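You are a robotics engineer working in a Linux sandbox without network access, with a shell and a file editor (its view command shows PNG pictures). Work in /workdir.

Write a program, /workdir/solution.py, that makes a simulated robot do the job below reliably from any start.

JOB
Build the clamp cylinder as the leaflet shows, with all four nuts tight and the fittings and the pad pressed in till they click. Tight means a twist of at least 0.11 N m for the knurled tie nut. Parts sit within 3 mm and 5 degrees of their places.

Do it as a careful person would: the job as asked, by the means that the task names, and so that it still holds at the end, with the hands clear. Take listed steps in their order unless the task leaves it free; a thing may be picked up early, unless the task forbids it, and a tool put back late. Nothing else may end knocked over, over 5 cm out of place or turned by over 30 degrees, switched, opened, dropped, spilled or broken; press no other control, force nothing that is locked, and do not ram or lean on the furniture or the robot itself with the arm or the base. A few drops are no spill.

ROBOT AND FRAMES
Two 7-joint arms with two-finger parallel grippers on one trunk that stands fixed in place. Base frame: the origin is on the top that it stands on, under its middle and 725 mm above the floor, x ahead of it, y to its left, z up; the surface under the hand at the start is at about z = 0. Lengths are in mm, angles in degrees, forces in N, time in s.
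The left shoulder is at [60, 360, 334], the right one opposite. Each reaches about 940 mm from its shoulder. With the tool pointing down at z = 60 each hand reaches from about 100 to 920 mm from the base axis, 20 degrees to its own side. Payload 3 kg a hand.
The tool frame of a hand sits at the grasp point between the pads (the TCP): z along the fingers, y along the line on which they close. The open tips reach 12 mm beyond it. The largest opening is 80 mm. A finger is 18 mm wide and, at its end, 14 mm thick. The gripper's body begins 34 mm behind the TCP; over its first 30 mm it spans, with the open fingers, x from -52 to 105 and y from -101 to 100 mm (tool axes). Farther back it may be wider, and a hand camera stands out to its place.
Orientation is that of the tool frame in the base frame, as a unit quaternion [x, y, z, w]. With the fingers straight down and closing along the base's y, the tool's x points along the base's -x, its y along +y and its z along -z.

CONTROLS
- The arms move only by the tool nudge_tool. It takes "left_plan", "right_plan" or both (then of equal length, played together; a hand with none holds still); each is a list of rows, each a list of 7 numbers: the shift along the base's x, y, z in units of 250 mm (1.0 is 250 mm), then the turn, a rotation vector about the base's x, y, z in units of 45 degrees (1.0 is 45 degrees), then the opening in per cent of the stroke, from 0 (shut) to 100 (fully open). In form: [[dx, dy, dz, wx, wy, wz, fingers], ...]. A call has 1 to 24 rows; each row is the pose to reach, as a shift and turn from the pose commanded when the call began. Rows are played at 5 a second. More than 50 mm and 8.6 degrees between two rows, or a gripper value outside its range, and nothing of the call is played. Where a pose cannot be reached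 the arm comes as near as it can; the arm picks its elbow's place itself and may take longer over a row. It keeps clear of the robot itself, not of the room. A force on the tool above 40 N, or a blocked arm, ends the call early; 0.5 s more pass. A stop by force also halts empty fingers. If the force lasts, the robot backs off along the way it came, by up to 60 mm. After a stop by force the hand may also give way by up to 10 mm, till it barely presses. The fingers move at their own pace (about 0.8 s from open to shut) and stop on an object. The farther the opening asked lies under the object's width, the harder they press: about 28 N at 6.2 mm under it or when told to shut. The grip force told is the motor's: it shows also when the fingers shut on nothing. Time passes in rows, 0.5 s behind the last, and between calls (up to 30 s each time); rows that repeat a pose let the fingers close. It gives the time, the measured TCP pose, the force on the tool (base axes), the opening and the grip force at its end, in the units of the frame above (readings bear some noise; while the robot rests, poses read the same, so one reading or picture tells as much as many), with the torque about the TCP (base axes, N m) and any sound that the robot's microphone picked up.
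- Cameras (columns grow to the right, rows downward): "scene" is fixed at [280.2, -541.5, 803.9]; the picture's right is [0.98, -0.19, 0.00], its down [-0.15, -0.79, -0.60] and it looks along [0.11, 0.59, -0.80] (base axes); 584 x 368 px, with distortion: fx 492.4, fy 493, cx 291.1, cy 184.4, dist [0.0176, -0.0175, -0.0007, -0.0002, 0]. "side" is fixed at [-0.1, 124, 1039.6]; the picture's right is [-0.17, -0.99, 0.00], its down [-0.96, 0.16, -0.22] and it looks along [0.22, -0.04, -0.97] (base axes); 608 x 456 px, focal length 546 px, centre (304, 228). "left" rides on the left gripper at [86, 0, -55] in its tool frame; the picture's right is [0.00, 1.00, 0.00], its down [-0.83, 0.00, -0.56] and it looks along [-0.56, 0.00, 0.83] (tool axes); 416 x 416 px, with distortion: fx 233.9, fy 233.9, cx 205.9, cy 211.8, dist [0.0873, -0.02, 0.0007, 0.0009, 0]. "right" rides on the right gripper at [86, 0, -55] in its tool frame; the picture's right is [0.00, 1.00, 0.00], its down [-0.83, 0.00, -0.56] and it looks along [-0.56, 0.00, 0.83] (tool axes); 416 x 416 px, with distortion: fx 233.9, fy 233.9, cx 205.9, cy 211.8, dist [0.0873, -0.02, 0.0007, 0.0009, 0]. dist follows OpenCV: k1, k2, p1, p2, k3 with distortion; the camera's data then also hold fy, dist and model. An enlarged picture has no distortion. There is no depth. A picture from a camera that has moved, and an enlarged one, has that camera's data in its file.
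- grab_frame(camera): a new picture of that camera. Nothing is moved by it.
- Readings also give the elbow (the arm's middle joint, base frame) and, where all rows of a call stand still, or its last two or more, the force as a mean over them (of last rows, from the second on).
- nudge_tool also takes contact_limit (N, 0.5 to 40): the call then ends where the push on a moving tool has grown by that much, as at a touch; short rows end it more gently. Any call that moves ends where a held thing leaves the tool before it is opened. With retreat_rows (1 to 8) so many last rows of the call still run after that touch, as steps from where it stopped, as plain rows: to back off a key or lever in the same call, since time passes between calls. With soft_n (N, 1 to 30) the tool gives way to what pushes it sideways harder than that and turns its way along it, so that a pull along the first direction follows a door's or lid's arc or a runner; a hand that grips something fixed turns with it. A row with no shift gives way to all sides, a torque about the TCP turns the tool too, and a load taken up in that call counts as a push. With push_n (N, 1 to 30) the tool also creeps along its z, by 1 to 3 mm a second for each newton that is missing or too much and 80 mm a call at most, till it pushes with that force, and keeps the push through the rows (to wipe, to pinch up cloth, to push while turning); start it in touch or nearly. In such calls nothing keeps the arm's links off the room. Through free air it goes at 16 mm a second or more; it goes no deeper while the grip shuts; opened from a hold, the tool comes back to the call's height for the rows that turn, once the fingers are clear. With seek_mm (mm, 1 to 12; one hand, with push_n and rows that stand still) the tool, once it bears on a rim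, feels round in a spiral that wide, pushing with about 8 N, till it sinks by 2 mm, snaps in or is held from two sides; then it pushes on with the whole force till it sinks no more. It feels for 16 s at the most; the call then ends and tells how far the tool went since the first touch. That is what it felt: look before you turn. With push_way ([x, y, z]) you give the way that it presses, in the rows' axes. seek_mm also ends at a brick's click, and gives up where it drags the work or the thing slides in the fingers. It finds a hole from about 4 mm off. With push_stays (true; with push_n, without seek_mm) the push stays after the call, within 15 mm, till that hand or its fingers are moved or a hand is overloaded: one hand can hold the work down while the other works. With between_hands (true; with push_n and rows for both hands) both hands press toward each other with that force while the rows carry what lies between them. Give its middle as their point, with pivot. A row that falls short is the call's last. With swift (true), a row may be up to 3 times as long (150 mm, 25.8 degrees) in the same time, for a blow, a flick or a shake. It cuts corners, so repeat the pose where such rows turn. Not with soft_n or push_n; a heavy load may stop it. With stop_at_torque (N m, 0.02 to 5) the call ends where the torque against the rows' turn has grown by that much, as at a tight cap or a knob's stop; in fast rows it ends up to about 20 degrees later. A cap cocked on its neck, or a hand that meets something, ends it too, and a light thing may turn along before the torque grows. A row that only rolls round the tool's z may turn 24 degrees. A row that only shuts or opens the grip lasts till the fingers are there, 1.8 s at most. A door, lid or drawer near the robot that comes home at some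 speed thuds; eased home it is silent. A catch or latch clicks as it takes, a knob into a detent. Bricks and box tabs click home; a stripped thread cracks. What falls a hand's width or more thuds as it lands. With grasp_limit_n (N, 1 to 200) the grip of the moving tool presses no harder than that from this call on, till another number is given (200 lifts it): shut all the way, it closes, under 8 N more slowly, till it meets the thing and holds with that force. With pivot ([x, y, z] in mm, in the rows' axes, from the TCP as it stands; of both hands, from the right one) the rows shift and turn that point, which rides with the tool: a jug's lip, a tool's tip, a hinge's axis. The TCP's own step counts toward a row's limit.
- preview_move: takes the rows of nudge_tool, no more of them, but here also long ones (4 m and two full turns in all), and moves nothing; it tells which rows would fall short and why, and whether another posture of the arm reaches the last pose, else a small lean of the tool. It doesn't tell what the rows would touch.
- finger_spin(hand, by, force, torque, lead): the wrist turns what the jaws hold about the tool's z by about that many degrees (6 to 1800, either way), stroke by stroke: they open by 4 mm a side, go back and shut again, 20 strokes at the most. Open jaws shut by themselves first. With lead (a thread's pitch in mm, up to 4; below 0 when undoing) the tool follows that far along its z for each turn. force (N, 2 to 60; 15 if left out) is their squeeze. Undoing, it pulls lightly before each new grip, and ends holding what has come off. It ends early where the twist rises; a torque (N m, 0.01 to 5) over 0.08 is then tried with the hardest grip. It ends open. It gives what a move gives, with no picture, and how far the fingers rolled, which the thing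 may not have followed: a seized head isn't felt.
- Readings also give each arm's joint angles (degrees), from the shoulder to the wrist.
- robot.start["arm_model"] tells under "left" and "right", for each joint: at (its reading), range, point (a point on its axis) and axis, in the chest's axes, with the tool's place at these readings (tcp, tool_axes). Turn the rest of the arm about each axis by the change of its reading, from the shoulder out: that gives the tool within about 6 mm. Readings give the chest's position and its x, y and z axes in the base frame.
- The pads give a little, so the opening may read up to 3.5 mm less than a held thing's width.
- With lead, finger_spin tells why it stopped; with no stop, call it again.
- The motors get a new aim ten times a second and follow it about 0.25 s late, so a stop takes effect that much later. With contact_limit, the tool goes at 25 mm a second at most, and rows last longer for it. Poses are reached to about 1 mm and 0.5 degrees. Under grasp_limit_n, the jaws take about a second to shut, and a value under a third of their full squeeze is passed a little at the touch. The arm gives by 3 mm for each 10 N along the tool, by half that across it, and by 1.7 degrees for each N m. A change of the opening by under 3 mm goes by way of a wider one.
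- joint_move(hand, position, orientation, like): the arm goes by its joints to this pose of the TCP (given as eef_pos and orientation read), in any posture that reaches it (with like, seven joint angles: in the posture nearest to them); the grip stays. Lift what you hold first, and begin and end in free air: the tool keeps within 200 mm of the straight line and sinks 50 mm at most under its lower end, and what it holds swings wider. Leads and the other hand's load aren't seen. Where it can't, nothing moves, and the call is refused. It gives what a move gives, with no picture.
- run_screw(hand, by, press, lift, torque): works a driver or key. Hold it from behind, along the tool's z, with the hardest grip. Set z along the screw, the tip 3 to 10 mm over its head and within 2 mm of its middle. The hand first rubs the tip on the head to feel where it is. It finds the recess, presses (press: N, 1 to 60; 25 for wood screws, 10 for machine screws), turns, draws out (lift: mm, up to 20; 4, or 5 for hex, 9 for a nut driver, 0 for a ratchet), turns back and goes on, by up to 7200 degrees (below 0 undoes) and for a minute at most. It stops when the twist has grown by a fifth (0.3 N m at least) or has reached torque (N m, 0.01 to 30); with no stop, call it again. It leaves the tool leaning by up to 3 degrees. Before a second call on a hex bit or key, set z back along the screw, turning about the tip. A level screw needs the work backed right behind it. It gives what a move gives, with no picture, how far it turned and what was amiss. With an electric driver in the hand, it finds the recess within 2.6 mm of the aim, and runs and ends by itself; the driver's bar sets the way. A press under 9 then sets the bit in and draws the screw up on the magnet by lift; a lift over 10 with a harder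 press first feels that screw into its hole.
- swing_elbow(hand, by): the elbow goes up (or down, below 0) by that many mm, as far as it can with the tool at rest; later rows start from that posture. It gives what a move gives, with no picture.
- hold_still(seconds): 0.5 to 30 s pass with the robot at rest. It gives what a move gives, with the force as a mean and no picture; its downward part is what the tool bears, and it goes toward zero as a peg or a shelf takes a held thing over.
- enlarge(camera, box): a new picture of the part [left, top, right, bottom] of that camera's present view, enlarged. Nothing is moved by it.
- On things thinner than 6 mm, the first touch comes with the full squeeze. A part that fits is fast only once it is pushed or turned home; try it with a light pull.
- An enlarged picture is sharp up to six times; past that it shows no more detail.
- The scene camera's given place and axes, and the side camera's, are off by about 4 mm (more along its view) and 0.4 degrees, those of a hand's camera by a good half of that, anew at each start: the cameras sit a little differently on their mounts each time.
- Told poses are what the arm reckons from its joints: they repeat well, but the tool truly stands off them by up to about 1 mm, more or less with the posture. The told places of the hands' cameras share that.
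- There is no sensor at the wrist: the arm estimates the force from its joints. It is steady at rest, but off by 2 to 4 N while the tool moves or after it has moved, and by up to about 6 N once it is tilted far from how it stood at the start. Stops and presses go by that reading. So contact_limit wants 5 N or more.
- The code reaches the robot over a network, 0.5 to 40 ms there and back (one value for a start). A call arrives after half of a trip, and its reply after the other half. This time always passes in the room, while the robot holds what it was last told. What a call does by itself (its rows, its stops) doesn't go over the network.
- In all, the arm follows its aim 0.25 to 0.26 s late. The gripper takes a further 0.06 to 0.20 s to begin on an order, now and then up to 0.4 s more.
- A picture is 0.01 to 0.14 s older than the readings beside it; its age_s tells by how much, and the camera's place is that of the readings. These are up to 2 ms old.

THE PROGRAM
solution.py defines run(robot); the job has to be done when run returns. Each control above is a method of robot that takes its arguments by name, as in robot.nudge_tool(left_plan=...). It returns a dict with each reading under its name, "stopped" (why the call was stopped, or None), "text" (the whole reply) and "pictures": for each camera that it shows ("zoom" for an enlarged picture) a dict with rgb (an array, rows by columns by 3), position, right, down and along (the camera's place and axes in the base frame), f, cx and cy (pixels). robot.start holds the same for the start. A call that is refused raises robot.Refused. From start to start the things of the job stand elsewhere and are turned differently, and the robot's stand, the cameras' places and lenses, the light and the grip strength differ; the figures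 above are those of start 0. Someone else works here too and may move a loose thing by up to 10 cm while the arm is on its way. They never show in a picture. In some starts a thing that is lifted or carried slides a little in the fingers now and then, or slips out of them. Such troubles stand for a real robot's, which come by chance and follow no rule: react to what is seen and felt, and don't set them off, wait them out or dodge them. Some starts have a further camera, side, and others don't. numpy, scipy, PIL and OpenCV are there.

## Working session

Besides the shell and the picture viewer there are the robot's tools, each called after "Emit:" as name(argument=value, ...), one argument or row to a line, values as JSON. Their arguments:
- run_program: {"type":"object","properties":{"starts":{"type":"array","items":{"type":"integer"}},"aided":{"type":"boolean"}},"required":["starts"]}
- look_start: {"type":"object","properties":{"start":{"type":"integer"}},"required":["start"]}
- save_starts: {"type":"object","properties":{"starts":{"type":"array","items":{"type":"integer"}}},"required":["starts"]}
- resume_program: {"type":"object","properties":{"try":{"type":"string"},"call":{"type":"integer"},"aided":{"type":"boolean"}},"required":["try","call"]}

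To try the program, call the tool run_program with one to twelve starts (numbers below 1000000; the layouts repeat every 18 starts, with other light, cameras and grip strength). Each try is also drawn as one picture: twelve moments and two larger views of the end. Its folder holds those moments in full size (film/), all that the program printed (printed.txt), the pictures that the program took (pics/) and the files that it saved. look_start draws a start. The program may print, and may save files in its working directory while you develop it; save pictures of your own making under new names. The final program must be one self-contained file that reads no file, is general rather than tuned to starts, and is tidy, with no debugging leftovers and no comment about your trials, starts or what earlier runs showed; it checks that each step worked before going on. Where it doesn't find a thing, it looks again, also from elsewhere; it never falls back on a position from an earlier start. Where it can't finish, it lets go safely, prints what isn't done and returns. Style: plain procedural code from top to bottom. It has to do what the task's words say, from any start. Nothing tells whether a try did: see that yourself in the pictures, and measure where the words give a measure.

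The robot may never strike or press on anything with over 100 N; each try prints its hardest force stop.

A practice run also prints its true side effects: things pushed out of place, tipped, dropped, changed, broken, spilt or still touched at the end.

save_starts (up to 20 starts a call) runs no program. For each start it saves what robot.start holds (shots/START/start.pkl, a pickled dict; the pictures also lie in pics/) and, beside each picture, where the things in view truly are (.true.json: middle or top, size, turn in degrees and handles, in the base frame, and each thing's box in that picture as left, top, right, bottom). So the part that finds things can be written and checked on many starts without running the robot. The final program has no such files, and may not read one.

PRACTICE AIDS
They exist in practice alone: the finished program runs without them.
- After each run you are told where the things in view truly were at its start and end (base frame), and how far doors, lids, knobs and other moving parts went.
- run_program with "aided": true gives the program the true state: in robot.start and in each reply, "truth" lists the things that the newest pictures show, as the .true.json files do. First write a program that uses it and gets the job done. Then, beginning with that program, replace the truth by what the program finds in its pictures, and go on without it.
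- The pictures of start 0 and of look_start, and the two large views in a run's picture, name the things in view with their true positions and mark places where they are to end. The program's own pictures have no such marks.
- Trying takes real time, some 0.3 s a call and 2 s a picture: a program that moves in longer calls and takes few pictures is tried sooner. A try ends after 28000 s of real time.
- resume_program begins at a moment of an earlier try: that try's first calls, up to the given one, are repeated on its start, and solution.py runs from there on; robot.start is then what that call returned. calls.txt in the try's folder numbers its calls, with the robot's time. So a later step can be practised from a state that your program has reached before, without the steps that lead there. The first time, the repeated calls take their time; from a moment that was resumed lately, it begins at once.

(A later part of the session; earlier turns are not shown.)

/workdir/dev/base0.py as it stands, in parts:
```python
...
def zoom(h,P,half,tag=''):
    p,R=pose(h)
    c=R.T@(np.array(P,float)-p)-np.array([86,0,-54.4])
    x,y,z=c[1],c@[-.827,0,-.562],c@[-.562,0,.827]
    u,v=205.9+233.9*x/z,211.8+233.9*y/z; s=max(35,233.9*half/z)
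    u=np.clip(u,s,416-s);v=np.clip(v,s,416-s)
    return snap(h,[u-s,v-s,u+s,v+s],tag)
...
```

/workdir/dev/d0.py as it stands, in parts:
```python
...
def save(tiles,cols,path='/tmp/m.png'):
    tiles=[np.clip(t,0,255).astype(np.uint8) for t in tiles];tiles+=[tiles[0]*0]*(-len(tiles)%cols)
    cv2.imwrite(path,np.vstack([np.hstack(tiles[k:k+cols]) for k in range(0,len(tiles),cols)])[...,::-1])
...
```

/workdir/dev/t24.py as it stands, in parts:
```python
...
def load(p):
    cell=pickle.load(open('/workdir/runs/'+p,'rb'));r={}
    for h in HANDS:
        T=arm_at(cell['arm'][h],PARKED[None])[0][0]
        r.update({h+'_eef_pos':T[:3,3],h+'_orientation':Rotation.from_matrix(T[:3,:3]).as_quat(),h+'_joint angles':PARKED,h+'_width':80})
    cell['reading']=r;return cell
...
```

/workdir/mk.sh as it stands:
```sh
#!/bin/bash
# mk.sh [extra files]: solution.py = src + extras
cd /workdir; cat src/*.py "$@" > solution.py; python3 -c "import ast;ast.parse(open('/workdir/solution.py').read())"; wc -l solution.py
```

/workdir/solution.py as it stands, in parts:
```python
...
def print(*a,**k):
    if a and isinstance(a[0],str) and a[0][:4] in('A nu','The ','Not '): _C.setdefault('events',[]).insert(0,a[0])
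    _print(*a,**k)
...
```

```bash
cd /workdir; ./mk.sh; cp solution.py dev/clean_053.py; sed -n '/-- the foot$/,/-- the job$/p' solution.py; awk 'length>125{print FILENAME": "FNR": "length}' solution.py; python3 -m pyflakes solution.py 2>&1 | head; grep -n "pickle\|open(\|truth\|start [0-9]" solution.py; python3 -c "import solution"
```

```text
2059 solution.py
# ---------------------------------------------------------------- the foot

EASY, FAIR, BEARABLE = 25.0, 42.0, 55.0  # grades of awkwardness
FOOT_LIFT = 7.0
EASED = (0.1, 0.35, 0.65, 0.9, 1.0)


def is_workable(cell, pose, limit):
    """Whether, with the foot at a pose, the hands could do every step in grasps less awkward than a limit."""
    loose = [thing for thing in cell["things"] if thing["kind"] != "foot"]
    foot = {"kind": "foot", "pose": pose, "support": 1.0}
    early = dict(cell, things=loose + [foot], built=STACK)
    late = dict(early, things=[thing for thing in loose if thing["kind"] not in GRIPS] + [foot])
    nearby = [thing for thing in loose if thing["kind"] in GRIPS and length((thing["pose"] - pose)[:2, 3]) < 250]
    grips = [(late, step["kind"], pose @ shift(*step["at"]), surroundings(late)) for step in CLICKED]
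    grips += [(early, thing["kind"], thing["pose"], surroundings(early, thing)) for thing in nearby]
    return all(can_be_gripped(*grip, limit) for grip in grips) and all(plan_turning(late, nut) for nut in NUTS)


def better_places(cell, foot):
    """Poses for the foot, first those that lie near and leave room round it and before its port."""
    poses = np.array([shift(x, y) @ turn(z=heading(foot["pose"]) + yaw) for x in range(180, 581, 20)
                      for y in range(-240, 341, 20) for yaw in range(-100, 101, 25)])
    fixed = surroundings(dict(cell, things=things_of(cell, "leaflet")))
    spots = poses[:, None, :3, 3] + np.array([[0, 0, 120], [-130, 0, 90]]) @ poses[:, :3, :3].transpose(0, 2, 1)
    room = np.min([distance_to(shape, at, spots) for shape, at in fixed], axis=0)
    steps = np.array([step_between(foot["pose"], pose) for pose in poses])
    merit = np.minimum(room - [220, 130], 0).sum(axis=1) - 0.4 * length(steps[:, :2]) - 0.4 * abs(steps[:, 5])
    return [poses[index] for index in np.argsort(-merit) if length(steps[index]) > 20]


def ways_for_foot(cell, foot):
    """Lists of poses along which the foot can slide to better places: straight, or first away from its neighbours."""
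    start, plate, others = foot["pose"], SHAPES["foot"][:1], surroundings(cell, foot)
    aside = np.array([shift(x, y) @ start for x in range(-30, 31, 10) for y in range(-30, 31, 10)])
    clear = aside[np.argmax(gaps(plate, aside, others) - 0.1 * length((aside - start)[:, :2, 3]))]
    chosen = []
    for goal in better_places(cell, foot):
        if all(length(step_between(other, goal)) > 35 for other in chosen) and gaps(plate, [goal], others)[0] > 15:
            for way in (straight(start, goal, 12), straight(start, clear, 12) + straight(clear, goal, 12)):
                free = gaps(plate, [start] + way, others)
                if (free > np.minimum(free[0] - 1 + np.arange(len(free)), 6)).all():
                    chosen.append(goal)
                    yield way
                    break


def plan_slide(cell, foot, way):
    """A hand and grasp that can go with the foot all along a way, or None."""
    plan = plan_transfer(cell, foot, way[-1:])
    if plan:
        hand, tools = plan["hand"], np.array([foot["pose"]] + way) @ plan["hold"]
        cost, postures = awkwardness(cell, [hand], tools, OPEN, surroundings(cell, foot), 2.5, 0)[hand]
        if np.isfinite(cost).all() and abs(np.diff(postures, axis=0)).max() < 25:
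            return plan
    return None


def slide_foot(cell, foot, plan, way):
    """The foot is too heavy to be carried high, so the hand lifts it just off the table and slides it along.

    It is held by two opposite tie rods. If it begins to turn in the grip, the opening shrinks, and it is set down.
    """
    hand = plan["hand"]
    take_hold(cell, foot, plan)
    level, held = tool_pose(cell, hand)[2, 3], cell["held"][hand]
    nudge(cell, hand, [0, 0, FOOT_LIFT], 2, rest=3)
    for pose in way:
        step = step_between(tool_pose(cell, hand), pose @ inverse(held["pose"])) * [1, 1, 0, 0, 0, 1]
        if play(cell, hand, np.outer(EASED, step))["stopped"] or width(cell, hand) < held["width"] - 0.45:
            break
    if has_slipped(cell, hand):
        raise Setback("the foot has slipped out of the fingers")
    nudge(cell, hand, [0, 0, level - tool_pose(cell, hand)[2, 3]], 1.5, contact_limit=12)
    leave_on_table(cell, hand)
    if length(step_between(find(cell, "foot")["pose"], way[-1])) > 10:
        raise Setback("the foot has not come along to its new place")


def place_foot(cell):
    """Leaves the foot where it stands, unless it is too cramped there."""
    foot = find(cell, "foot")
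    if not is_workable(cell, foot["pose"], BEARABLE):
        for limit, way in itertools.product((EASY, FAIR, BEARABLE), itertools.islice(ways_for_foot(cell, foot), 25)):
            plan = is_workable(cell, way[-1], limit) and plan_slide(cell, foot, way)
            if plan:
                slide_foot(cell, foot, plan, way)
                return


# ---------------------------------------------------------------- the job
python3.13: No module named pyflakes
```

```bash
cd /workdir; sed -i 's/held\["width"\] - 0.45/held["width"] - 0.6/' src/70_assembly.py; ./mk.sh; cp solution.py dev/clean_053.py; grep -n '"width"\] - 0.6' solution.py
```

```text
2059 solution.py
1957:        if play(cell, hand, np.outer(EASED, step))["stopped"] or width(cell, hand) < held["width"] - 0.6:
```

Emit:
run_program(
  starts=[202,203,204,205,206,207,208,209,210,211,212],
)

```text
start 202: the program ran to its end; ended at 984 s after 604 calls; force stops 0; side effects: none; picture: runs/053_start202/film.png
truly, at the start (base frame, mm): cylinder foot middle [309.0, 385.0, 60.0], turned -27.0 degrees; barrel gasket middle [209.0, 171.0, 14.0], turned -100.0 degrees; cylinder barrel middle [315.0, 144.0, 30.0], turned 160.0 degrees; piston middle [256.0, -66.0, 50.0], turned -91.0 degrees; buffer ring middle [99.0, 240.0, 5.0], turned -178.0 degrees; cylinder head middle [333.0, -298.0, 10.0], turned -137.0 degrees; rod bush middle [521.0, -169.0, 11.0], turned -157.0 degrees; knurled tie nut middle [501.0, -117.0, 7.0], turned 62.0 degrees; knurled tie nut middle [342.0, -23.0, 7.0], turned 134.0 degrees; knurled tie nut middle [241.0, -254.0, 7.0], turned 13.0 degrees; knurled tie nut middle [270.0, -219.0, 7.0], turned -66.0 degrees; red air fitting middle [97.0, -29.0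, 16.0], turned 149.0 degrees; blue air fitting middle [446.0, 61.0, 16.0], turned -14.0 degrees; pressure pad middle [166.0, 8.0, 9.0], turned -54.0 degrees; cylinder leaflet middle [573.0, 287.0, 133.0], turned -92.0 degrees; fitting block middle [395.0, -150.0, 10.0], turned -90.0 degrees
truly, at the end (base frame, mm): cylinder foot middle [360.0, 339.0, 60.0], turned -53.0 degrees; barrel gasket middle [359.0, 339.0, 32.0], turned 104.0 degrees; cylinder barrel middle [359.0, 339.0, 64.0], turned -149.0 degrees; piston middle [359.0, 338.0, 90.0], turned -174.0 degrees; cylinder head middle [369.0, 326.0, 100.0], turned -54.0 degrees; rod bush middle [359.0, 339.0, 109.0], turned 45.0 degrees; knurled tie nut middle [364.0, 368.0, 117.0], turned 83.0 degrees; knurled tie nut middle [389.0, 334.0, 117.0], turned 96.0 degrees; knurled tie nut middle [355.0, 309.0, 117.0], turned -101.0 degrees; knurled tie nut middle [330.0, 343.0, 117.0], turned 43.0 degrees; red air fitting middle [330.0, 379.0, 36.0], turned -95.0 degrees; blue air fitting middle [389.0, 299.0, 115.0], turned 62.0 degrees; pressure pad middle [359.0, 338.0, 139.0], turned -28.0 degrees; cylinder leaflet middle [573.0, 287.0, 133.0], turned -92.0 degrees

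start 203: the program ran to its end; ended at 1006 s after 610 calls; force stops 0; side effects: none; picture: runs/053_start203/film.png
truly, at the start (base frame, mm): cylinder foot middle [308.0, -37.0, 60.0], turned -129.0 degrees; barrel gasket middle [314.0, 160.0, 14.0], turned -62.0 degrees; cylinder barrel middle [302.0, 330.0, 30.0], turned -80.0 degrees; piston middle [131.0, 22.0, 50.0], turned -86.0 degrees; buffer ring middle [432.0, 313.0, 5.0], turned 153.0 degrees; cylinder head middle [59.0, -131.0, 10.0], turned 153.0 degrees; rod bush middle [581.0, -153.0, 11.0], turned -113.0 degrees; knurled tie nut middle [421.0, -91.0, 7.0], turned 105.0 degrees; knurled tie nut middle [436.0, -139.0, 7.0], turned -42.0 degrees; knurled tie nut middle [228.0, -187.0, 7.0], turned 175.0 degrees; knurled tie nut middle [162.0, -68.0, 7.0], turned 72.0 degrees; red air fitting middle [370.0, -174.0, 16.0], turned -126.0 degrees; blue air fitting middle [241.0, -153.0, 16.0], turned -6.0 degrees; pressure pad middle [434.0, 227.0, 9.0], turned 161.0 degrees; cylinder leaflet middle [609.0, 214.0, 133.0], turned -88.0 degrees; fitting block middle [445.0, -250.0, 10.0], turned -90.0 degrees
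truly, at the end (base frame, mm): cylinder foot middle [307.0, -39.0, 60.0], turned -132.0 degrees; barrel gasket middle [307.0, -39.0, 32.0], turned -55.0 degrees; cylinder barrel middle [307.0, -39.0, 64.0], turned -33.0 degrees; piston middle [307.0, -40.0, 90.0], turned -83.0 degrees; buffer ring middle [307.0, -40.0, 61.0], turned 71.0 degrees; cylinder head middle [296.0, -52.0, 100.0], turned -133.0 degrees; rod bush middle [307.0, -40.0, 109.0], turned 25.0 degrees; knurled tie nut middle [305.0, -10.0, 117.0], turned 45.0 degrees; knurled tie nut middle [277.0, -41.0, 117.0], turned -132.0 degrees; knurled tie nut middle [336.0, -38.0, 117.0], turned -141.0 degrees; knurled tie nut middle [308.0, -69.0, 117.0], turned -20.0 degrees; red air fitting middle [340.0, -2.0, 36.0], turned -98.0 degrees; blue air fitting middle [274.0, -76.0, 115.0], turned -68.0 degrees; pressure pad middle [307.0, -40.0, 139.0], turned 106.0 degrees

start 204: the program ran to its end; ended at 1181 s after 791 calls; force stops 0; side effects: none; picture: runs/053_start204/film.png
truly, at the start (base frame, mm): cylinder foot middle [194.0, 62.0, 60.0], turned -176.0 degrees; barrel gasket middle [222.0, 220.0, 14.0], turned -128.0 degrees; cylinder barrel middle [93.0, 155.0, 30.0], turned 106.0 degrees; piston middle [467.0, 220.0, 50.0], turned 88.0 degrees; buffer ring middle [407.0, 363.0, 5.0], turned 118.0 degrees; cylinder head middle [100.0, -195.0, 10.0], turned 139.0 degrees; rod bush middle [311.0, -150.0, 11.0], turned -91.0 degrees; knurled tie nut middle [355.0, -46.0, 7.0], turned -3.0 degrees; knurled tie nut middle [532.0, -112.0, 7.0], turned -99.0 degrees; knurled tie nut middle [217.0, -171.0, 7.0], turned -105.0 degrees; knurled tie nut middle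 [234.0, -96.0, 7.0], turned 94.0 degrees; red air fitting middle [550.0, -48.0, 16.0], turned -10.0 degrees; blue air fitting middle [368.0, 203.0, 16.0], turned 25.0 degrees; pressure pad middle [439.0, 34.0, 9.0], turned 38.0 degrees; cylinder leaflet middle [629.0, 250.0, 133.0], turned -90.0 degrees; fitting block middle [445.0, -150.0, 10.0], turned -90.0 degrees
truly, at the end (base frame, mm): cylinder foot middle [194.0, 60.0, 60.0], turned -177.0 degrees; barrel gasket middle [195.0, 61.0, 32.0], turned -105.0 degrees; cylinder barrel middle [194.0, 60.0, 64.0], turned 113.0 degrees; piston middle [194.0, 60.0, 90.0], turned 109.0 degrees; buffer ring middle [195.0, 61.0, 61.0], turned -159.0 degrees; cylinder head middle [179.0, 59.0, 100.0], turned -177.0 degrees; rod bush middle [194.0, 60.0, 109.0], turned 60.0 degrees; knurled tie nut middle [174.0, 38.0, 117.0], turned 0.0 degrees; knurled tie nut middle [216.0, 40.0, 117.0], turned -42.0 degrees; knurled tie nut middle [214.0, 82.0, 117.0], turned -155.0 degrees; knurled tie nut middle [172.0, 80.0, 117.0], turned -36.0 degrees; red air fitting middle [244.0, 63.0, 36.0], turned 54.0 degrees; blue air fitting middle [145.0, 58.0, 115.0], turned 72.0 degrees; pressure pad middle [194.0, 60.0, 139.0], turned 81.0 degrees

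start 205: the program ran to its end; ended at 972 s after 629 calls; force stops 0; side effects: none; picture: runs/053_start205/film.png
truly, at the start (base frame, mm): cylinder foot middle [172.0, -22.0, 60.0], turned -4.0 degrees; barrel gasket middle [243.0, 192.0, 14.0], turned -75.0 degrees; cylinder barrel middle [352.0, 224.0, 30.0], turned -142.0 degrees; piston middle [327.0, 5.0, 50.0], turned 62.0 degrees; buffer ring middle [304.0, 77.0, 5.0], turned -58.0 degrees; cylinder head middle [339.0, -267.0, 10.0], turned -102.0 degrees; rod bush middle [165.0, -216.0, 11.0], turned 76.0 degrees; knurled tie nut middle [210.0, 90.0, 7.0], turned -43.0 degrees; knurled tie nut middle [440.0, -36.0, 7.0], turned 35.0 degrees; knurled tie nut middle [479.0, -323.0, 7.0], turned 54.0 degrees; knurled tie nut middle [593.0, -189.0, 7.0], turned -50.0 degrees; red air fitting middle [387.0, -16.0, 16.0], turned 128.0 degrees; blue air fitting middle [341.0, 161.0, 16.0], turned -62.0 degrees; pressure pad middle [261.0, 290.0, 9.0], turned 47.0 degrees; cylinder leaflet middle [629.0, 250.0, 133.0], turned -90.0 degrees; fitting block middle [445.0, -150.0, 10.0], turned -90.0 degrees
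truly, at the end (base frame, mm): cylinder foot middle [278.0, -137.0, 60.0], turned -5.0 degrees; barrel gasket middle [277.0, -137.0, 32.0], turned -20.0 degrees; cylinder barrel middle [278.0, -137.0, 64.0], turned 151.0 degrees; piston middle [278.0, -137.0, 90.0], turned 37.0 degrees; buffer ring middle [278.0, -137.0, 61.0], turned -98.0 degrees; cylinder head middle [294.0, -138.0, 100.0], turned -5.0 degrees; rod bush middle [278.0, -137.0, 109.0], turned -14.0 degrees; knurled tie nut middle [301.0, -118.0, 117.0], turned -146.0 degrees; knurled tie nut middle [255.0, -157.0, 117.0], turned -54.0 degrees; knurled tie nut middle [259.0, -115.0, 117.0], turned 13.0 degrees; knurled tie nut middle [297.0, -160.0, 117.0], turned -107.0 degrees; red air fitting middle [228.0, -133.0, 36.0], turned -36.0 degrees; blue air fitting middle [327.0, -141.0, 115.0], turned -26.0 degrees; pressure pad middle [278.0, -137.0, 139.0], turned 89.0 degrees

start 206: the program ran to its end; ended at 911 s after 562 calls; force stops 0; side effects: none; picture: runs/053_start206/film.png
truly, at the start (base frame, mm): cylinder foot middle [434.0, 230.0, 60.0], turned -89.0 degrees; barrel gasket middle [212.0, 46.0, 14.0], turned -81.0 degrees; cylinder barrel middle [263.0, -61.0, 30.0], turned -28.0 degrees; piston middle [268.0, 242.0, 50.0], turned 107.0 degrees; buffer ring middle [347.0, 304.0, 5.0], turned 75.0 degrees; cylinder head middle [412.0, -91.0, 10.0], turned -103.0 degrees; rod bush middle [207.0, -148.0, 11.0], turned 93.0 degrees; knurled tie nut middle [337.0, -55.0, 7.0], turned 155.0 degrees; knurled tie nut middle [333.0, -212.0, 7.0], turned 140.0 degrees; knurled tie nut middle [234.0, -267.0, 7.0], turned 149.0 degrees; knurled tie nut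 middle [316.0, -162.0, 7.0], turned -3.0 degrees; red air fitting middle [527.0, -119.0, 16.0], turned 46.0 degrees; blue air fitting middle [339.0, -290.0, 16.0], turned -120.0 degrees; pressure pad middle [461.0, 69.0, 9.0], turned -12.0 degrees; cylinder leaflet middle [621.0, 150.0, 133.0], turned -88.0 degrees; fitting block middle [445.0, -250.0, 10.0], turned -90.0 degrees
truly, at the end (base frame, mm): cylinder foot middle [431.0, 229.0, 60.0], turned -88.0 degrees; barrel gasket middle [430.0, 229.0, 32.0], turned -69.0 degrees; cylinder barrel middle [432.0, 229.0, 64.0], turned 23.0 degrees; piston middle [431.0, 229.0, 90.0], turned 88.0 degrees; buffer ring middle [431.0, 229.0, 61.0], turned 80.0 degrees; cylinder head middle [432.0, 213.0, 100.0], turned -88.0 degrees; rod bush middle [431.0, 229.0, 109.0], turned -24.0 degrees; knurled tie nut middle [453.0, 209.0, 117.0], turned 174.0 degrees; knurled tie nut middle [451.0, 251.0, 117.0], turned -160.0 degrees; knurled tie nut middle [411.0, 207.0, 117.0], turned 132.0 degrees; knurled tie nut middle [409.0, 249.0, 117.0], turned 15.0 degrees; red air fitting middle [429.0, 279.0, 36.0], turned -112.0 degrees; blue air fitting middle [433.0, 179.0, 115.0], turned -146.0 degrees; pressure pad middle [431.0, 229.0, 139.0], turned -10.0 degrees

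start 207: the program ran to its end; ended at 965 s after 608 calls; force stops 0; side effects: none; picture: runs/053_start207/film.png
truly, at the start (base frame, mm): cylinder foot middle [319.0, 8.0, 60.0], turned 63.0 degrees; barrel gasket middle [252.0, 222.0, 14.0], turned -87.0 degrees; cylinder barrel middle [399.0, 145.0, 30.0], turned -128.0 degrees; piston middle [252.0, 305.0, 50.0], turned 34.0 degrees; buffer ring middle [145.0, -42.0, 5.0], turned -15.0 degrees; cylinder head middle [212.0, -141.0, 10.0], turned 98.0 degrees; rod bush middle [580.0, 40.0, 11.0], turned 62.0 degrees; knurled tie nut middle [458.0, 139.0, 7.0], turned 63.0 degrees; knurled tie nut middle [234.0, 117.0, 7.0], turned -170.0 degrees; knurled tie nut middle [222.0, -310.0, 7.0], turned 152.0 degrees; knurled tie nut middle [375.0, -170.0, 7.0], turned 112.0 degrees; red air fitting middle [405.0, -135.0, 8.0], turned -126.0 degrees; blue air fitting middle [422.0, 60.0, 16.0], turned 29.0 degrees; pressure pad middle [329.0, 162.0, 9.0], turned 24.0 degrees; cylinder leaflet middle [588.0, 289.0, 133.0], turned -88.0 degrees; fitting block middle [443.0, -129.0, 10.0], turned -91.0 degrees
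truly, at the end (base frame, mm): cylinder foot middle [319.0, 8.0, 60.0], turned 62.0 degrees; barrel gasket middle [320.0, 7.0, 32.0], turned -145.0 degrees; cylinder barrel middle [319.0, 8.0, 64.0], turned -156.0 degrees; piston middle [319.0, 7.0, 90.0], turned -15.0 degrees; buffer ring middle [320.0, 7.0, 61.0], turned 27.0 degrees; cylinder head middle [326.0, 22.0, 100.0], turned 62.0 degrees; rod bush middle [319.0, 7.0, 109.0], turned -36.0 degrees; knurled tie nut middle [348.0, 17.0, 117.0], turned 57.0 degrees; knurled tie nut middle [310.0, 36.0, 117.0], turned 171.0 degrees; knurled tie nut middle [328.0, -21.0, 117.0], turned -159.0 degrees; knurled tie nut middle [291.0, -1.0, 117.0], turned 76.0 degrees; red air fitting middle [296.0, -37.0, 36.0], turned -96.0 degrees; blue air fitting middle [342.0, 52.0, 115.0], turned 43.0 degrees; pressure pad middle [319.0, 7.0, 139.0], turned -10.0 degrees; cylinder leaflet middle [588.0, 289.0, 133.0], turned -88.0 degrees

start 208: the program ran to its end; ended at 967 s after 634 calls; force stops 0; side effects: none; picture: runs/053_start208/film.png
truly, at the start (base frame, mm): cylinder foot middle [218.0, 83.0, 60.0], turned 169.0 degrees; barrel gasket middle [277.0, 267.0, 14.0], turned -67.0 degrees; cylinder barrel middle [373.0, -2.0, 30.0], turned -35.0 degrees; piston middle [288.0, 365.0, 50.0], turned 45.0 degrees; buffer ring middle [364.0, 201.0, 5.0], turned 129.0 degrees; cylinder head middle [319.0, -119.0, 10.0], turned -87.0 degrees; rod bush middle [307.0, -205.0, 11.0], turned 110.0 degrees; knurled tie nut middle [286.0, 173.0, 7.0], turned -107.0 degrees; knurled tie nut middle [50.0, 140.0, 7.0], turned -22.0 degrees; knurled tie nut middle [222.0, -144.0, 7.0], turned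 23.0 degrees; knurled tie nut middle [370.0, -295.0, 7.0], turned 39.0 degrees; red air fitting middle [212.0, -28.0, 16.0], turned 175.0 degrees; blue air fitting middle [264.0, -365.0, 16.0], turned -55.0 degrees; pressure pad middle [399.0, 142.0, 9.0], turned 178.0 degrees; cylinder leaflet middle [546.0, 206.0, 133.0], turned -91.0 degrees; fitting block middle [395.0, -150.0, 10.0], turned -90.0 degrees
truly, at the end (base frame, mm): cylinder foot middle [219.0, 80.0, 60.0], turned 170.0 degrees; barrel gasket middle [220.0, 81.0, 32.0], turned -118.0 degrees; cylinder barrel middle [219.0, 80.0, 64.0], turned -13.0 degrees; piston middle [219.0, 80.0, 90.0], turned 64.0 degrees; buffer ring middle [220.0, 81.0, 61.0], turned 154.0 degrees; cylinder head middle [203.0, 83.0, 100.0], turned 169.0 degrees; rod bush middle [219.0, 80.0, 109.0], turned 28.0 degrees; knurled tie nut middle [244.0, 97.0, 117.0], turned -113.0 degrees; knurled tie nut middle [195.0, 63.0, 117.0], turned -41.0 degrees; knurled tie nut middle [236.0, 56.0, 117.0], turned 16.0 degrees; knurled tie nut middle [202.0, 105.0, 117.0], turned -78.0 degrees; red air fitting middle [268.0, 71.0, 36.0], turned 138.0 degrees; blue air fitting middle [170.0, 89.0, 115.0], turned -104.0 degrees; pressure pad middle [219.0, 80.0, 139.0], turned 161.0 degrees

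start 209: the program ran to its end; ended at 912 s after 560 calls; force stops 0; side effects: none; picture: runs/053_start209/film.png
truly, at the start (base frame, mm): cylinder foot middle [327.0, 60.0, 60.0], turned 177.0 degrees; barrel gasket middle [165.0, 141.0, 14.0], turned -77.0 degrees; cylinder barrel middle [452.0, 113.0, 30.0], turned 0.0 degrees; piston middle [446.0, 200.0, 50.0], turned 131.0 degrees; buffer ring middle [330.0, 331.0, 5.0], turned 95.0 degrees; cylinder head middle [313.0, -200.0, 10.0], turned -82.0 degrees; rod bush middle [94.0, -157.0, 11.0], turned 57.0 degrees; knurled tie nut middle [69.0, 170.0, 7.0], turned 82.0 degrees; knurled tie nut middle [357.0, 150.0, 7.0], turned 53.0 degrees; knurled tie nut middle [226.0, -39.0, 7.0], turned 131.0 degrees; knurled tie nut middle [137.0, -54.0, 7.0], turned -91.0 degrees; red air fitting middle [414.0, -30.0, 16.0], turned 38.0 degrees; blue air fitting middle [170.0, -58.0, 16.0], turned -174.0 degrees; pressure pad middle [279.0, -39.0, 9.0], turned 61.0 degrees; cylinder leaflet middle [614.0, 206.0, 133.0], turned -91.0 degrees; fitting block middle [445.0, -150.0, 10.0], turned -90.0 degrees
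truly, at the end (base frame, mm): cylinder foot middle [324.0, 60.0, 60.0], turned 174.0 degrees; barrel gasket middle [325.0, 60.0, 32.0], turned -93.0 degrees; cylinder barrel middle [324.0, 59.0, 64.0], turned 23.0 degrees; piston middle [324.0, 60.0, 90.0], turned 144.0 degrees; buffer ring middle [324.0, 59.0, 61.0], turned 68.0 degrees; cylinder head middle [309.0, 61.0, 100.0], turned 174.0 degrees; rod bush middle [324.0, 60.0, 109.0], turned 111.0 degrees; knurled tie nut middle [306.0, 83.0, 117.0], turned 45.0 degrees; knurled tie nut middle [343.0, 37.0, 117.0], turned -44.0 degrees; knurled tie nut middle [347.0, 78.0, 117.0], turned 130.0 degrees; knurled tie nut middle [301.0, 41.0, 117.0], turned -121.0 degrees; red air fitting middle [374.0, 54.0, 36.0], turned 11.0 degrees; blue air fitting middle [275.0, 64.0, 115.0], turned 61.0 degrees; pressure pad middle [324.0, 60.0, 139.0], turned 56.0 degrees

start 210: the program ran to its end; ended at 1011 s after 623 calls; force stops 0; side effects: none; picture: runs/053_start210/film.png
truly, at the start (base frame, mm): cylinder foot middle [151.0, -84.0, 60.0], turned 10.0 degrees; barrel gasket middle [363.0, 211.0, 14.0], turned -107.0 degrees; cylinder barrel middle [509.0, 77.0, 30.0], turned -27.0 degrees; piston middle [279.0, 156.0, 50.0], turned -27.0 degrees; buffer ring middle [179.0, 236.0, 5.0], turned 52.0 degrees; cylinder head middle [320.0, -96.0, 10.0], turned -6.0 degrees; rod bush middle [479.0, -221.0, 11.0], turned -54.0 degrees; knurled tie nut middle [441.0, 138.0, 7.0], turned 16.0 degrees; knurled tie nut middle [227.0, -192.0, 7.0], turned 169.0 degrees; knurled tie nut middle [497.0, -7.0, 7.0], turned 151.0 degrees; knurled tie nut middle [533.0, -156.0, 7.0], turned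 -41.0 degrees; red air fitting middle [223.0, 31.0, 16.0], turned 29.0 degrees; blue air fitting middle [396.0, 59.0, 16.0], turned -17.0 degrees; pressure pad middle [262.0, 336.0, 9.0], turned -139.0 degrees; cylinder leaflet middle [579.0, 349.0, 133.0], turned -88.0 degrees; gasket rest middle [363.0, 211.0, 6.0], turned -107.0 degrees
truly, at the end (base frame, mm): cylinder foot middle [198.0, -96.0, 60.0], turned 109.0 degrees; barrel gasket middle [198.0, -97.0, 32.0], turned -76.0 degrees; cylinder barrel middle [198.0, -96.0, 64.0], turned -118.0 degrees; piston middle [198.0, -96.0, 90.0], turned 32.0 degrees; buffer ring middle [199.0, -96.0, 61.0], turned 73.0 degrees; cylinder head middle [193.0, -81.0, 100.0], turned 109.0 degrees; rod bush middle [198.0, -96.0, 109.0], turned 102.0 degrees; knurled tie nut middle [225.0, -109.0, 117.0], turned -65.0 degrees; knurled tie nut middle [211.0, -69.0, 117.0], turned -82.0 degrees; knurled tie nut middle [171.0, -83.0, 117.0], turned 77.0 degrees; knurled tie nut middle [185.0, -123.0, 117.0], turned -113.0 degrees; red air fitting middle [214.0, -143.0, 36.0], turned -52.0 degrees; blue air fitting middle [182.0, -49.0, 115.0], turned -37.0 degrees; pressure pad middle [198.0, -96.0, 139.0], turned -50.0 degrees; cylinder leaflet middle [579.0, 349.0, 133.0], turned -88.0 degrees

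start 211: the program ran to its end; ended at 869 s after 556 calls; force stops 0; side effects: none; picture: runs/053_start211/film.png
truly, at the start (base frame, mm): cylinder foot middle [270.0, -78.0, 60.0], turned 166.0 degrees; barrel gasket middle [143.0, 50.0, 14.0], turned -81.0 degrees; cylinder barrel middle [430.0, -60.0, 30.0], turned 90.0 degrees; piston middle [197.0, 208.0, 50.0], turned -160.0 degrees; buffer ring middle [280.0, 85.0, 5.0], turned 8.0 degrees; cylinder head middle [573.0, -223.0, 10.0], turned -81.0 degrees; rod bush middle [341.0, -274.0, 11.0], turned -24.0 degrees; knurled tie nut middle [393.0, -127.0, 7.0], turned 95.0 degrees; knurled tie nut middle [438.0, -127.0, 7.0], turned 123.0 degrees; knurled tie nut middle [275.0, -193.0, 7.0], turned 180.0 degrees; knurled tie nut middle [391.0, -197.0, 7.0], turned 8.0 degrees; red air fitting middle [365.0, -411.0, 16.0], turned 124.0 degrees; blue air fitting middle [447.0, -3.0, 16.0], turned 3.0 degrees; pressure pad middle [285.0, 207.0, 9.0], turned 108.0 degrees; cylinder leaflet middle [629.0, 150.0, 133.0], turned -90.0 degrees; fitting block middle [445.0, -250.0, 10.0], turned -90.0 degrees
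truly, at the end (base frame, mm): cylinder foot middle [265.0, -74.0, 60.0], turned 166.0 degrees; barrel gasket middle [266.0, -74.0, 32.0], turned -77.0 degrees; cylinder barrel middle [265.0, -75.0, 64.0], turned 56.0 degrees; piston middle [265.0, -74.0, 90.0], turned -107.0 degrees; buffer ring middle [265.0, -75.0, 61.0], turned 22.0 degrees; cylinder head middle [250.0, -70.0, 100.0], turned 166.0 degrees; rod bush middle [265.0, -74.0, 109.0], turned 178.0 degrees; knurled tie nut middle [250.0, -49.0, 117.0], turned 34.0 degrees; knurled tie nut middle [281.0, -99.0, 117.0], turned 103.0 degrees; knurled tie nut middle [291.0, -59.0, 117.0], turned -120.0 degrees; knurled tie nut middle [240.0, -89.0, 117.0], turned -3.0 degrees; red air fitting middle [314.0, -86.0, 36.0], turned 51.0 degrees; blue air fitting middle [217.0, -62.0, 115.0], turned 0.0 degrees; pressure pad middle [265.0, -74.0, 139.0], turned 75.0 degrees

start 212: the program ran to its end; ended at 1149 s after 681 calls; force stops 0; side effects: none; picture: runs/053_start212/film.png
truly, at the start (base frame, mm): cylinder foot middle [312.0, 285.0, 60.0], turned 3.0 degrees; barrel gasket middle [303.0, 394.0, 14.0], turned -121.0 degrees; cylinder barrel middle [380.0, 556.0, 30.0], turned -177.0 degrees; piston middle [318.0, 170.0, 50.0], turned 76.0 degrees; buffer ring middle [167.0, 315.0, 5.0], turned -43.0 degrees; cylinder head middle [99.0, 121.0, 10.0], turned 140.0 degrees; rod bush middle [459.0, 180.0, 11.0], turned 16.0 degrees; knurled tie nut middle [281.0, 85.0, 7.0], turned 76.0 degrees; knurled tie nut middle [490.0, -92.0, 7.0], turned 163.0 degrees; knurled tie nut middle [294.0, -85.0, 7.0], turned 80.0 degrees; knurled tie nut middle [290.0, 16.0, 7.0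], turned -168.0 degrees; red air fitting middle [102.0, 199.0, 16.0], turned -162.0 degrees; blue air fitting middle [173.0, 234.0, 16.0], turned 129.0 degrees; pressure pad middle [400.0, 414.0, 9.0], turned -32.0 degrees; gasket rest middle [303.0, 394.0, 6.0], turned -121.0 degrees; fitting block middle [445.0, 50.0, 10.0], turned -90.0 degrees
truly, at the end (base frame, mm): cylinder foot middle [420.0, 280.0, 60.0], turned -23.0 degrees; barrel gasket middle [419.0, 281.0, 32.0], turned -113.0 degrees; cylinder barrel middle [419.0, 281.0, 64.0], turned 152.0 degrees; piston middle [420.0, 281.0, 90.0], turned 34.0 degrees; buffer ring middle [419.0, 281.0, 61.0], turned -46.0 degrees; cylinder head middle [435.0, 275.0, 100.0], turned -23.0 degrees; rod bush middle [420.0, 281.0, 109.0], turned -88.0 degrees; knurled tie nut middle [447.0, 291.0, 117.0], turned -34.0 degrees; knurled tie nut middle [408.0, 308.0, 117.0], turned 149.0 degrees; knurled tie nut middle [431.0, 253.0, 117.0], turned 105.0 degrees; knurled tie nut middle [392.0, 269.0, 117.0], turned -134.0 degrees; red air fitting middle [374.0, 299.0, 36.0], turned -24.0 degrees; blue air fitting middle [466.0, 262.0, 115.0], turned 108.0 degrees; pressure pad middle [420.0, 281.0, 139.0], turned -95.0 degrees; cylinder leaflet middle [623.0, 393.0, 133.0], turned -89.0 degrees; gasket rest middle [303.0, 394.0, 6.0], turned -121.0 degrees
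The buffer ring was felt to go in, but could not be made out in its seat.
```

```bash
cd /workdir; for d in runs/053_*; do echo "$d: $(cat $d/printed.txt)"; done; cmp solution.py runs/053_start202/solution.py && echo same; ls runs/053_start202/film; python3 - <<'E'
from PIL import Image,ImageDraw
import glob
fs=[f for f in sorted(glob.glob('/workdir/runs/053_start202/pics/*zoom.png')) if 125<=int(f.split('/')[-1][:3])<=200]
W=Image.new('RGB',(200*8,200*((len(fs)+7)//8)))
for i,f in enumerate(fs):
    im=Image.open(f).convert('RGB');im.thumbnail((200,200));ImageDraw.Draw(im).text((2,2),f.split('/')[-1][:3],fill='white');W.paste(im,(200*(i%8),200*(i//8)))
W.save('/workdir/dev/m202.png');print(W.size)
E
```

```text
runs/053_start202: 
runs/053_start203: 
runs/053_start204: 
runs/053_start205: 
runs/053_start206: 
runs/053_start207: 
runs/053_start208: 
runs/053_start209: 
runs/053_start210: 
runs/053_start211: 
runs/053_start212: The buffer ring was felt to go in, but could not be made out in its seat.
same
00_0s.png
01_45s.png
02_89s.png
03_134s.png
04_172s.png
05_241s.png
06_311s.png
07_436s.png
08_544s.png
09_749s.png
10_882s.png
11_984s.png
(1600, 800)
```

View /workdir/dev/m202.png

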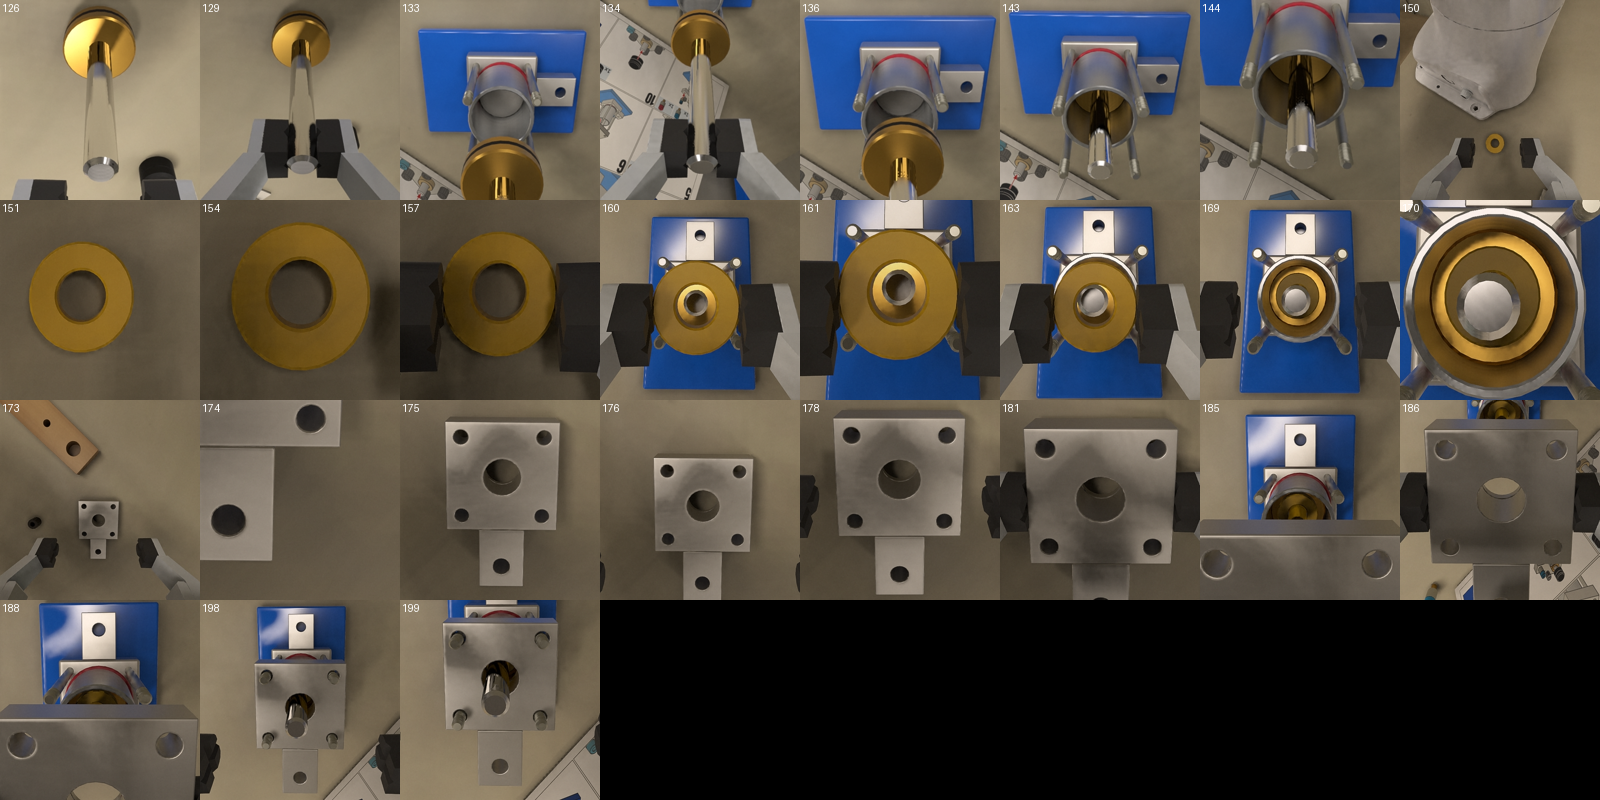

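View /workdir/runs/053_start202/film.png

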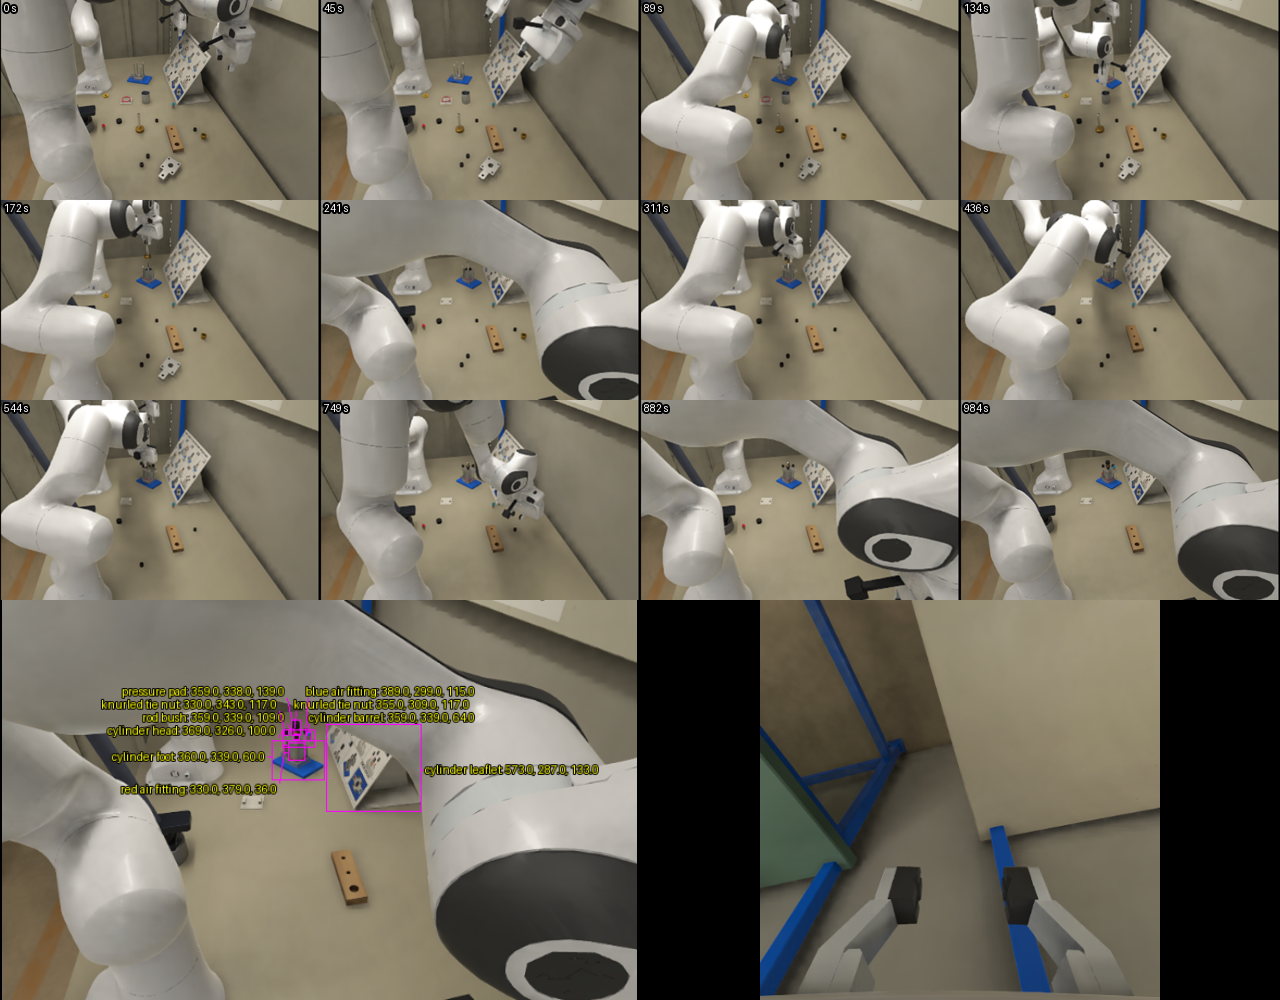

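```bash
cd /workdir; cat > /tmp/m.py <<'E'
from PIL import Image,ImageDraw
import glob,json,numpy as np
for s in range(202,213):
    fs=sorted(glob.glob('/workdir/runs/053_start%d/pics/*zoom.json'%s))
    J=[(int(f.split('/')[-1].split('_')[0]),json.load(open(f))) for f in fs]
    fmin=min(j['f'] for _,j in J)
    print(s,len(fs),'wide looks at calls',[n for n,j in J if j['f']<fmin*1.1 and n>20])
fs=sorted(glob.glob('/workdir/runs/053_start204/pics/*zoom.png'))[30:]
S=100;C=19
W=Image.new('RGB',(S*C,S*((len(fs)+C-1)//C)))
for i,f in enumerate(fs):
    im=Image.open(f).convert('RGB');im.thumbnail((S,S));ImageDraw.Draw(im).text((2,2),f.split('/')[-1][:3],fill='yellow');W.paste(im,(S*(i%C),S*(i//C)))
W.save('/workdir/dev/m204.png');print(W.size)
E
python3 /tmp/m.py
```

```text
202 248 wide looks at calls [30, 46, 66, 72, 98, 123, 150, 173, 205, 209, 214, 221, 245, 329, 415, 502, 587, 613, 634]
203 252 wide looks at calls [32, 48, 50, 55, 60, 67, 73, 76, 101, 127, 150, 176, 185, 213, 219, 224, 249, 332, 420, 506, 592, 604, 618, 641]
204 393 wide looks at calls [60, 84, 89, 115, 139, 163, 191, 217, 243, 329, 422, 502, 515, 528, 532, 540, 547, 554, 556, 565, 574, 582, 584, 592, 599, 610, 622, 626, 635, 644, 654, 664, 668, 680, 694, 699, 707, 785, 798, 807, 827]
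205 281 wide looks at calls [62, 85, 90, 119, 124, 149, 153, 163, 187, 210, 211, 234, 262, 284, 365, 446, 531, 611, 626, 634, 660]
206 232 wide looks at calls [30, 47, 73, 101, 124, 151, 158, 189, 211, 303, 383, 468, 548, 562, 570, 593]
207 249 wide looks at calls [32, 47, 51, 76, 101, 125, 154, 176, 204, 291, 377, 460, 546, 555, 563, 567, 578, 584, 591, 612, 637]
208 269 wide looks at calls [40, 59, 86, 111, 135, 162, 188, 212, 225, 231, 313, 394, 478, 566, 579, 586, 595, 603, 608, 612, 638, 665]
209 233 wide looks at calls [36, 52, 77, 102, 126, 156, 180, 209, 294, 383, 460, 543, 555, 565, 585]
210 268 wide looks at calls [32, 54, 63, 93, 98, 121, 145, 172, 202, 207, 215, 225, 232, 253, 276, 359, 439, 521, 603, 626, 653]
211 236 wide looks at calls [27, 52, 79, 108, 133, 156, 185, 209, 292, 372, 459, 538, 551, 559, 585]
212 277 wide looks at calls [45, 70, 75, 102, 132, 160, 191, 198, 205, 207, 214, 220, 235, 242, 244, 246, 249, 252, 259, 268, 278, 284, 291, 314, 341, 424, 505, 585, 665, 677, 687, 710]
(1900, 2000)
```

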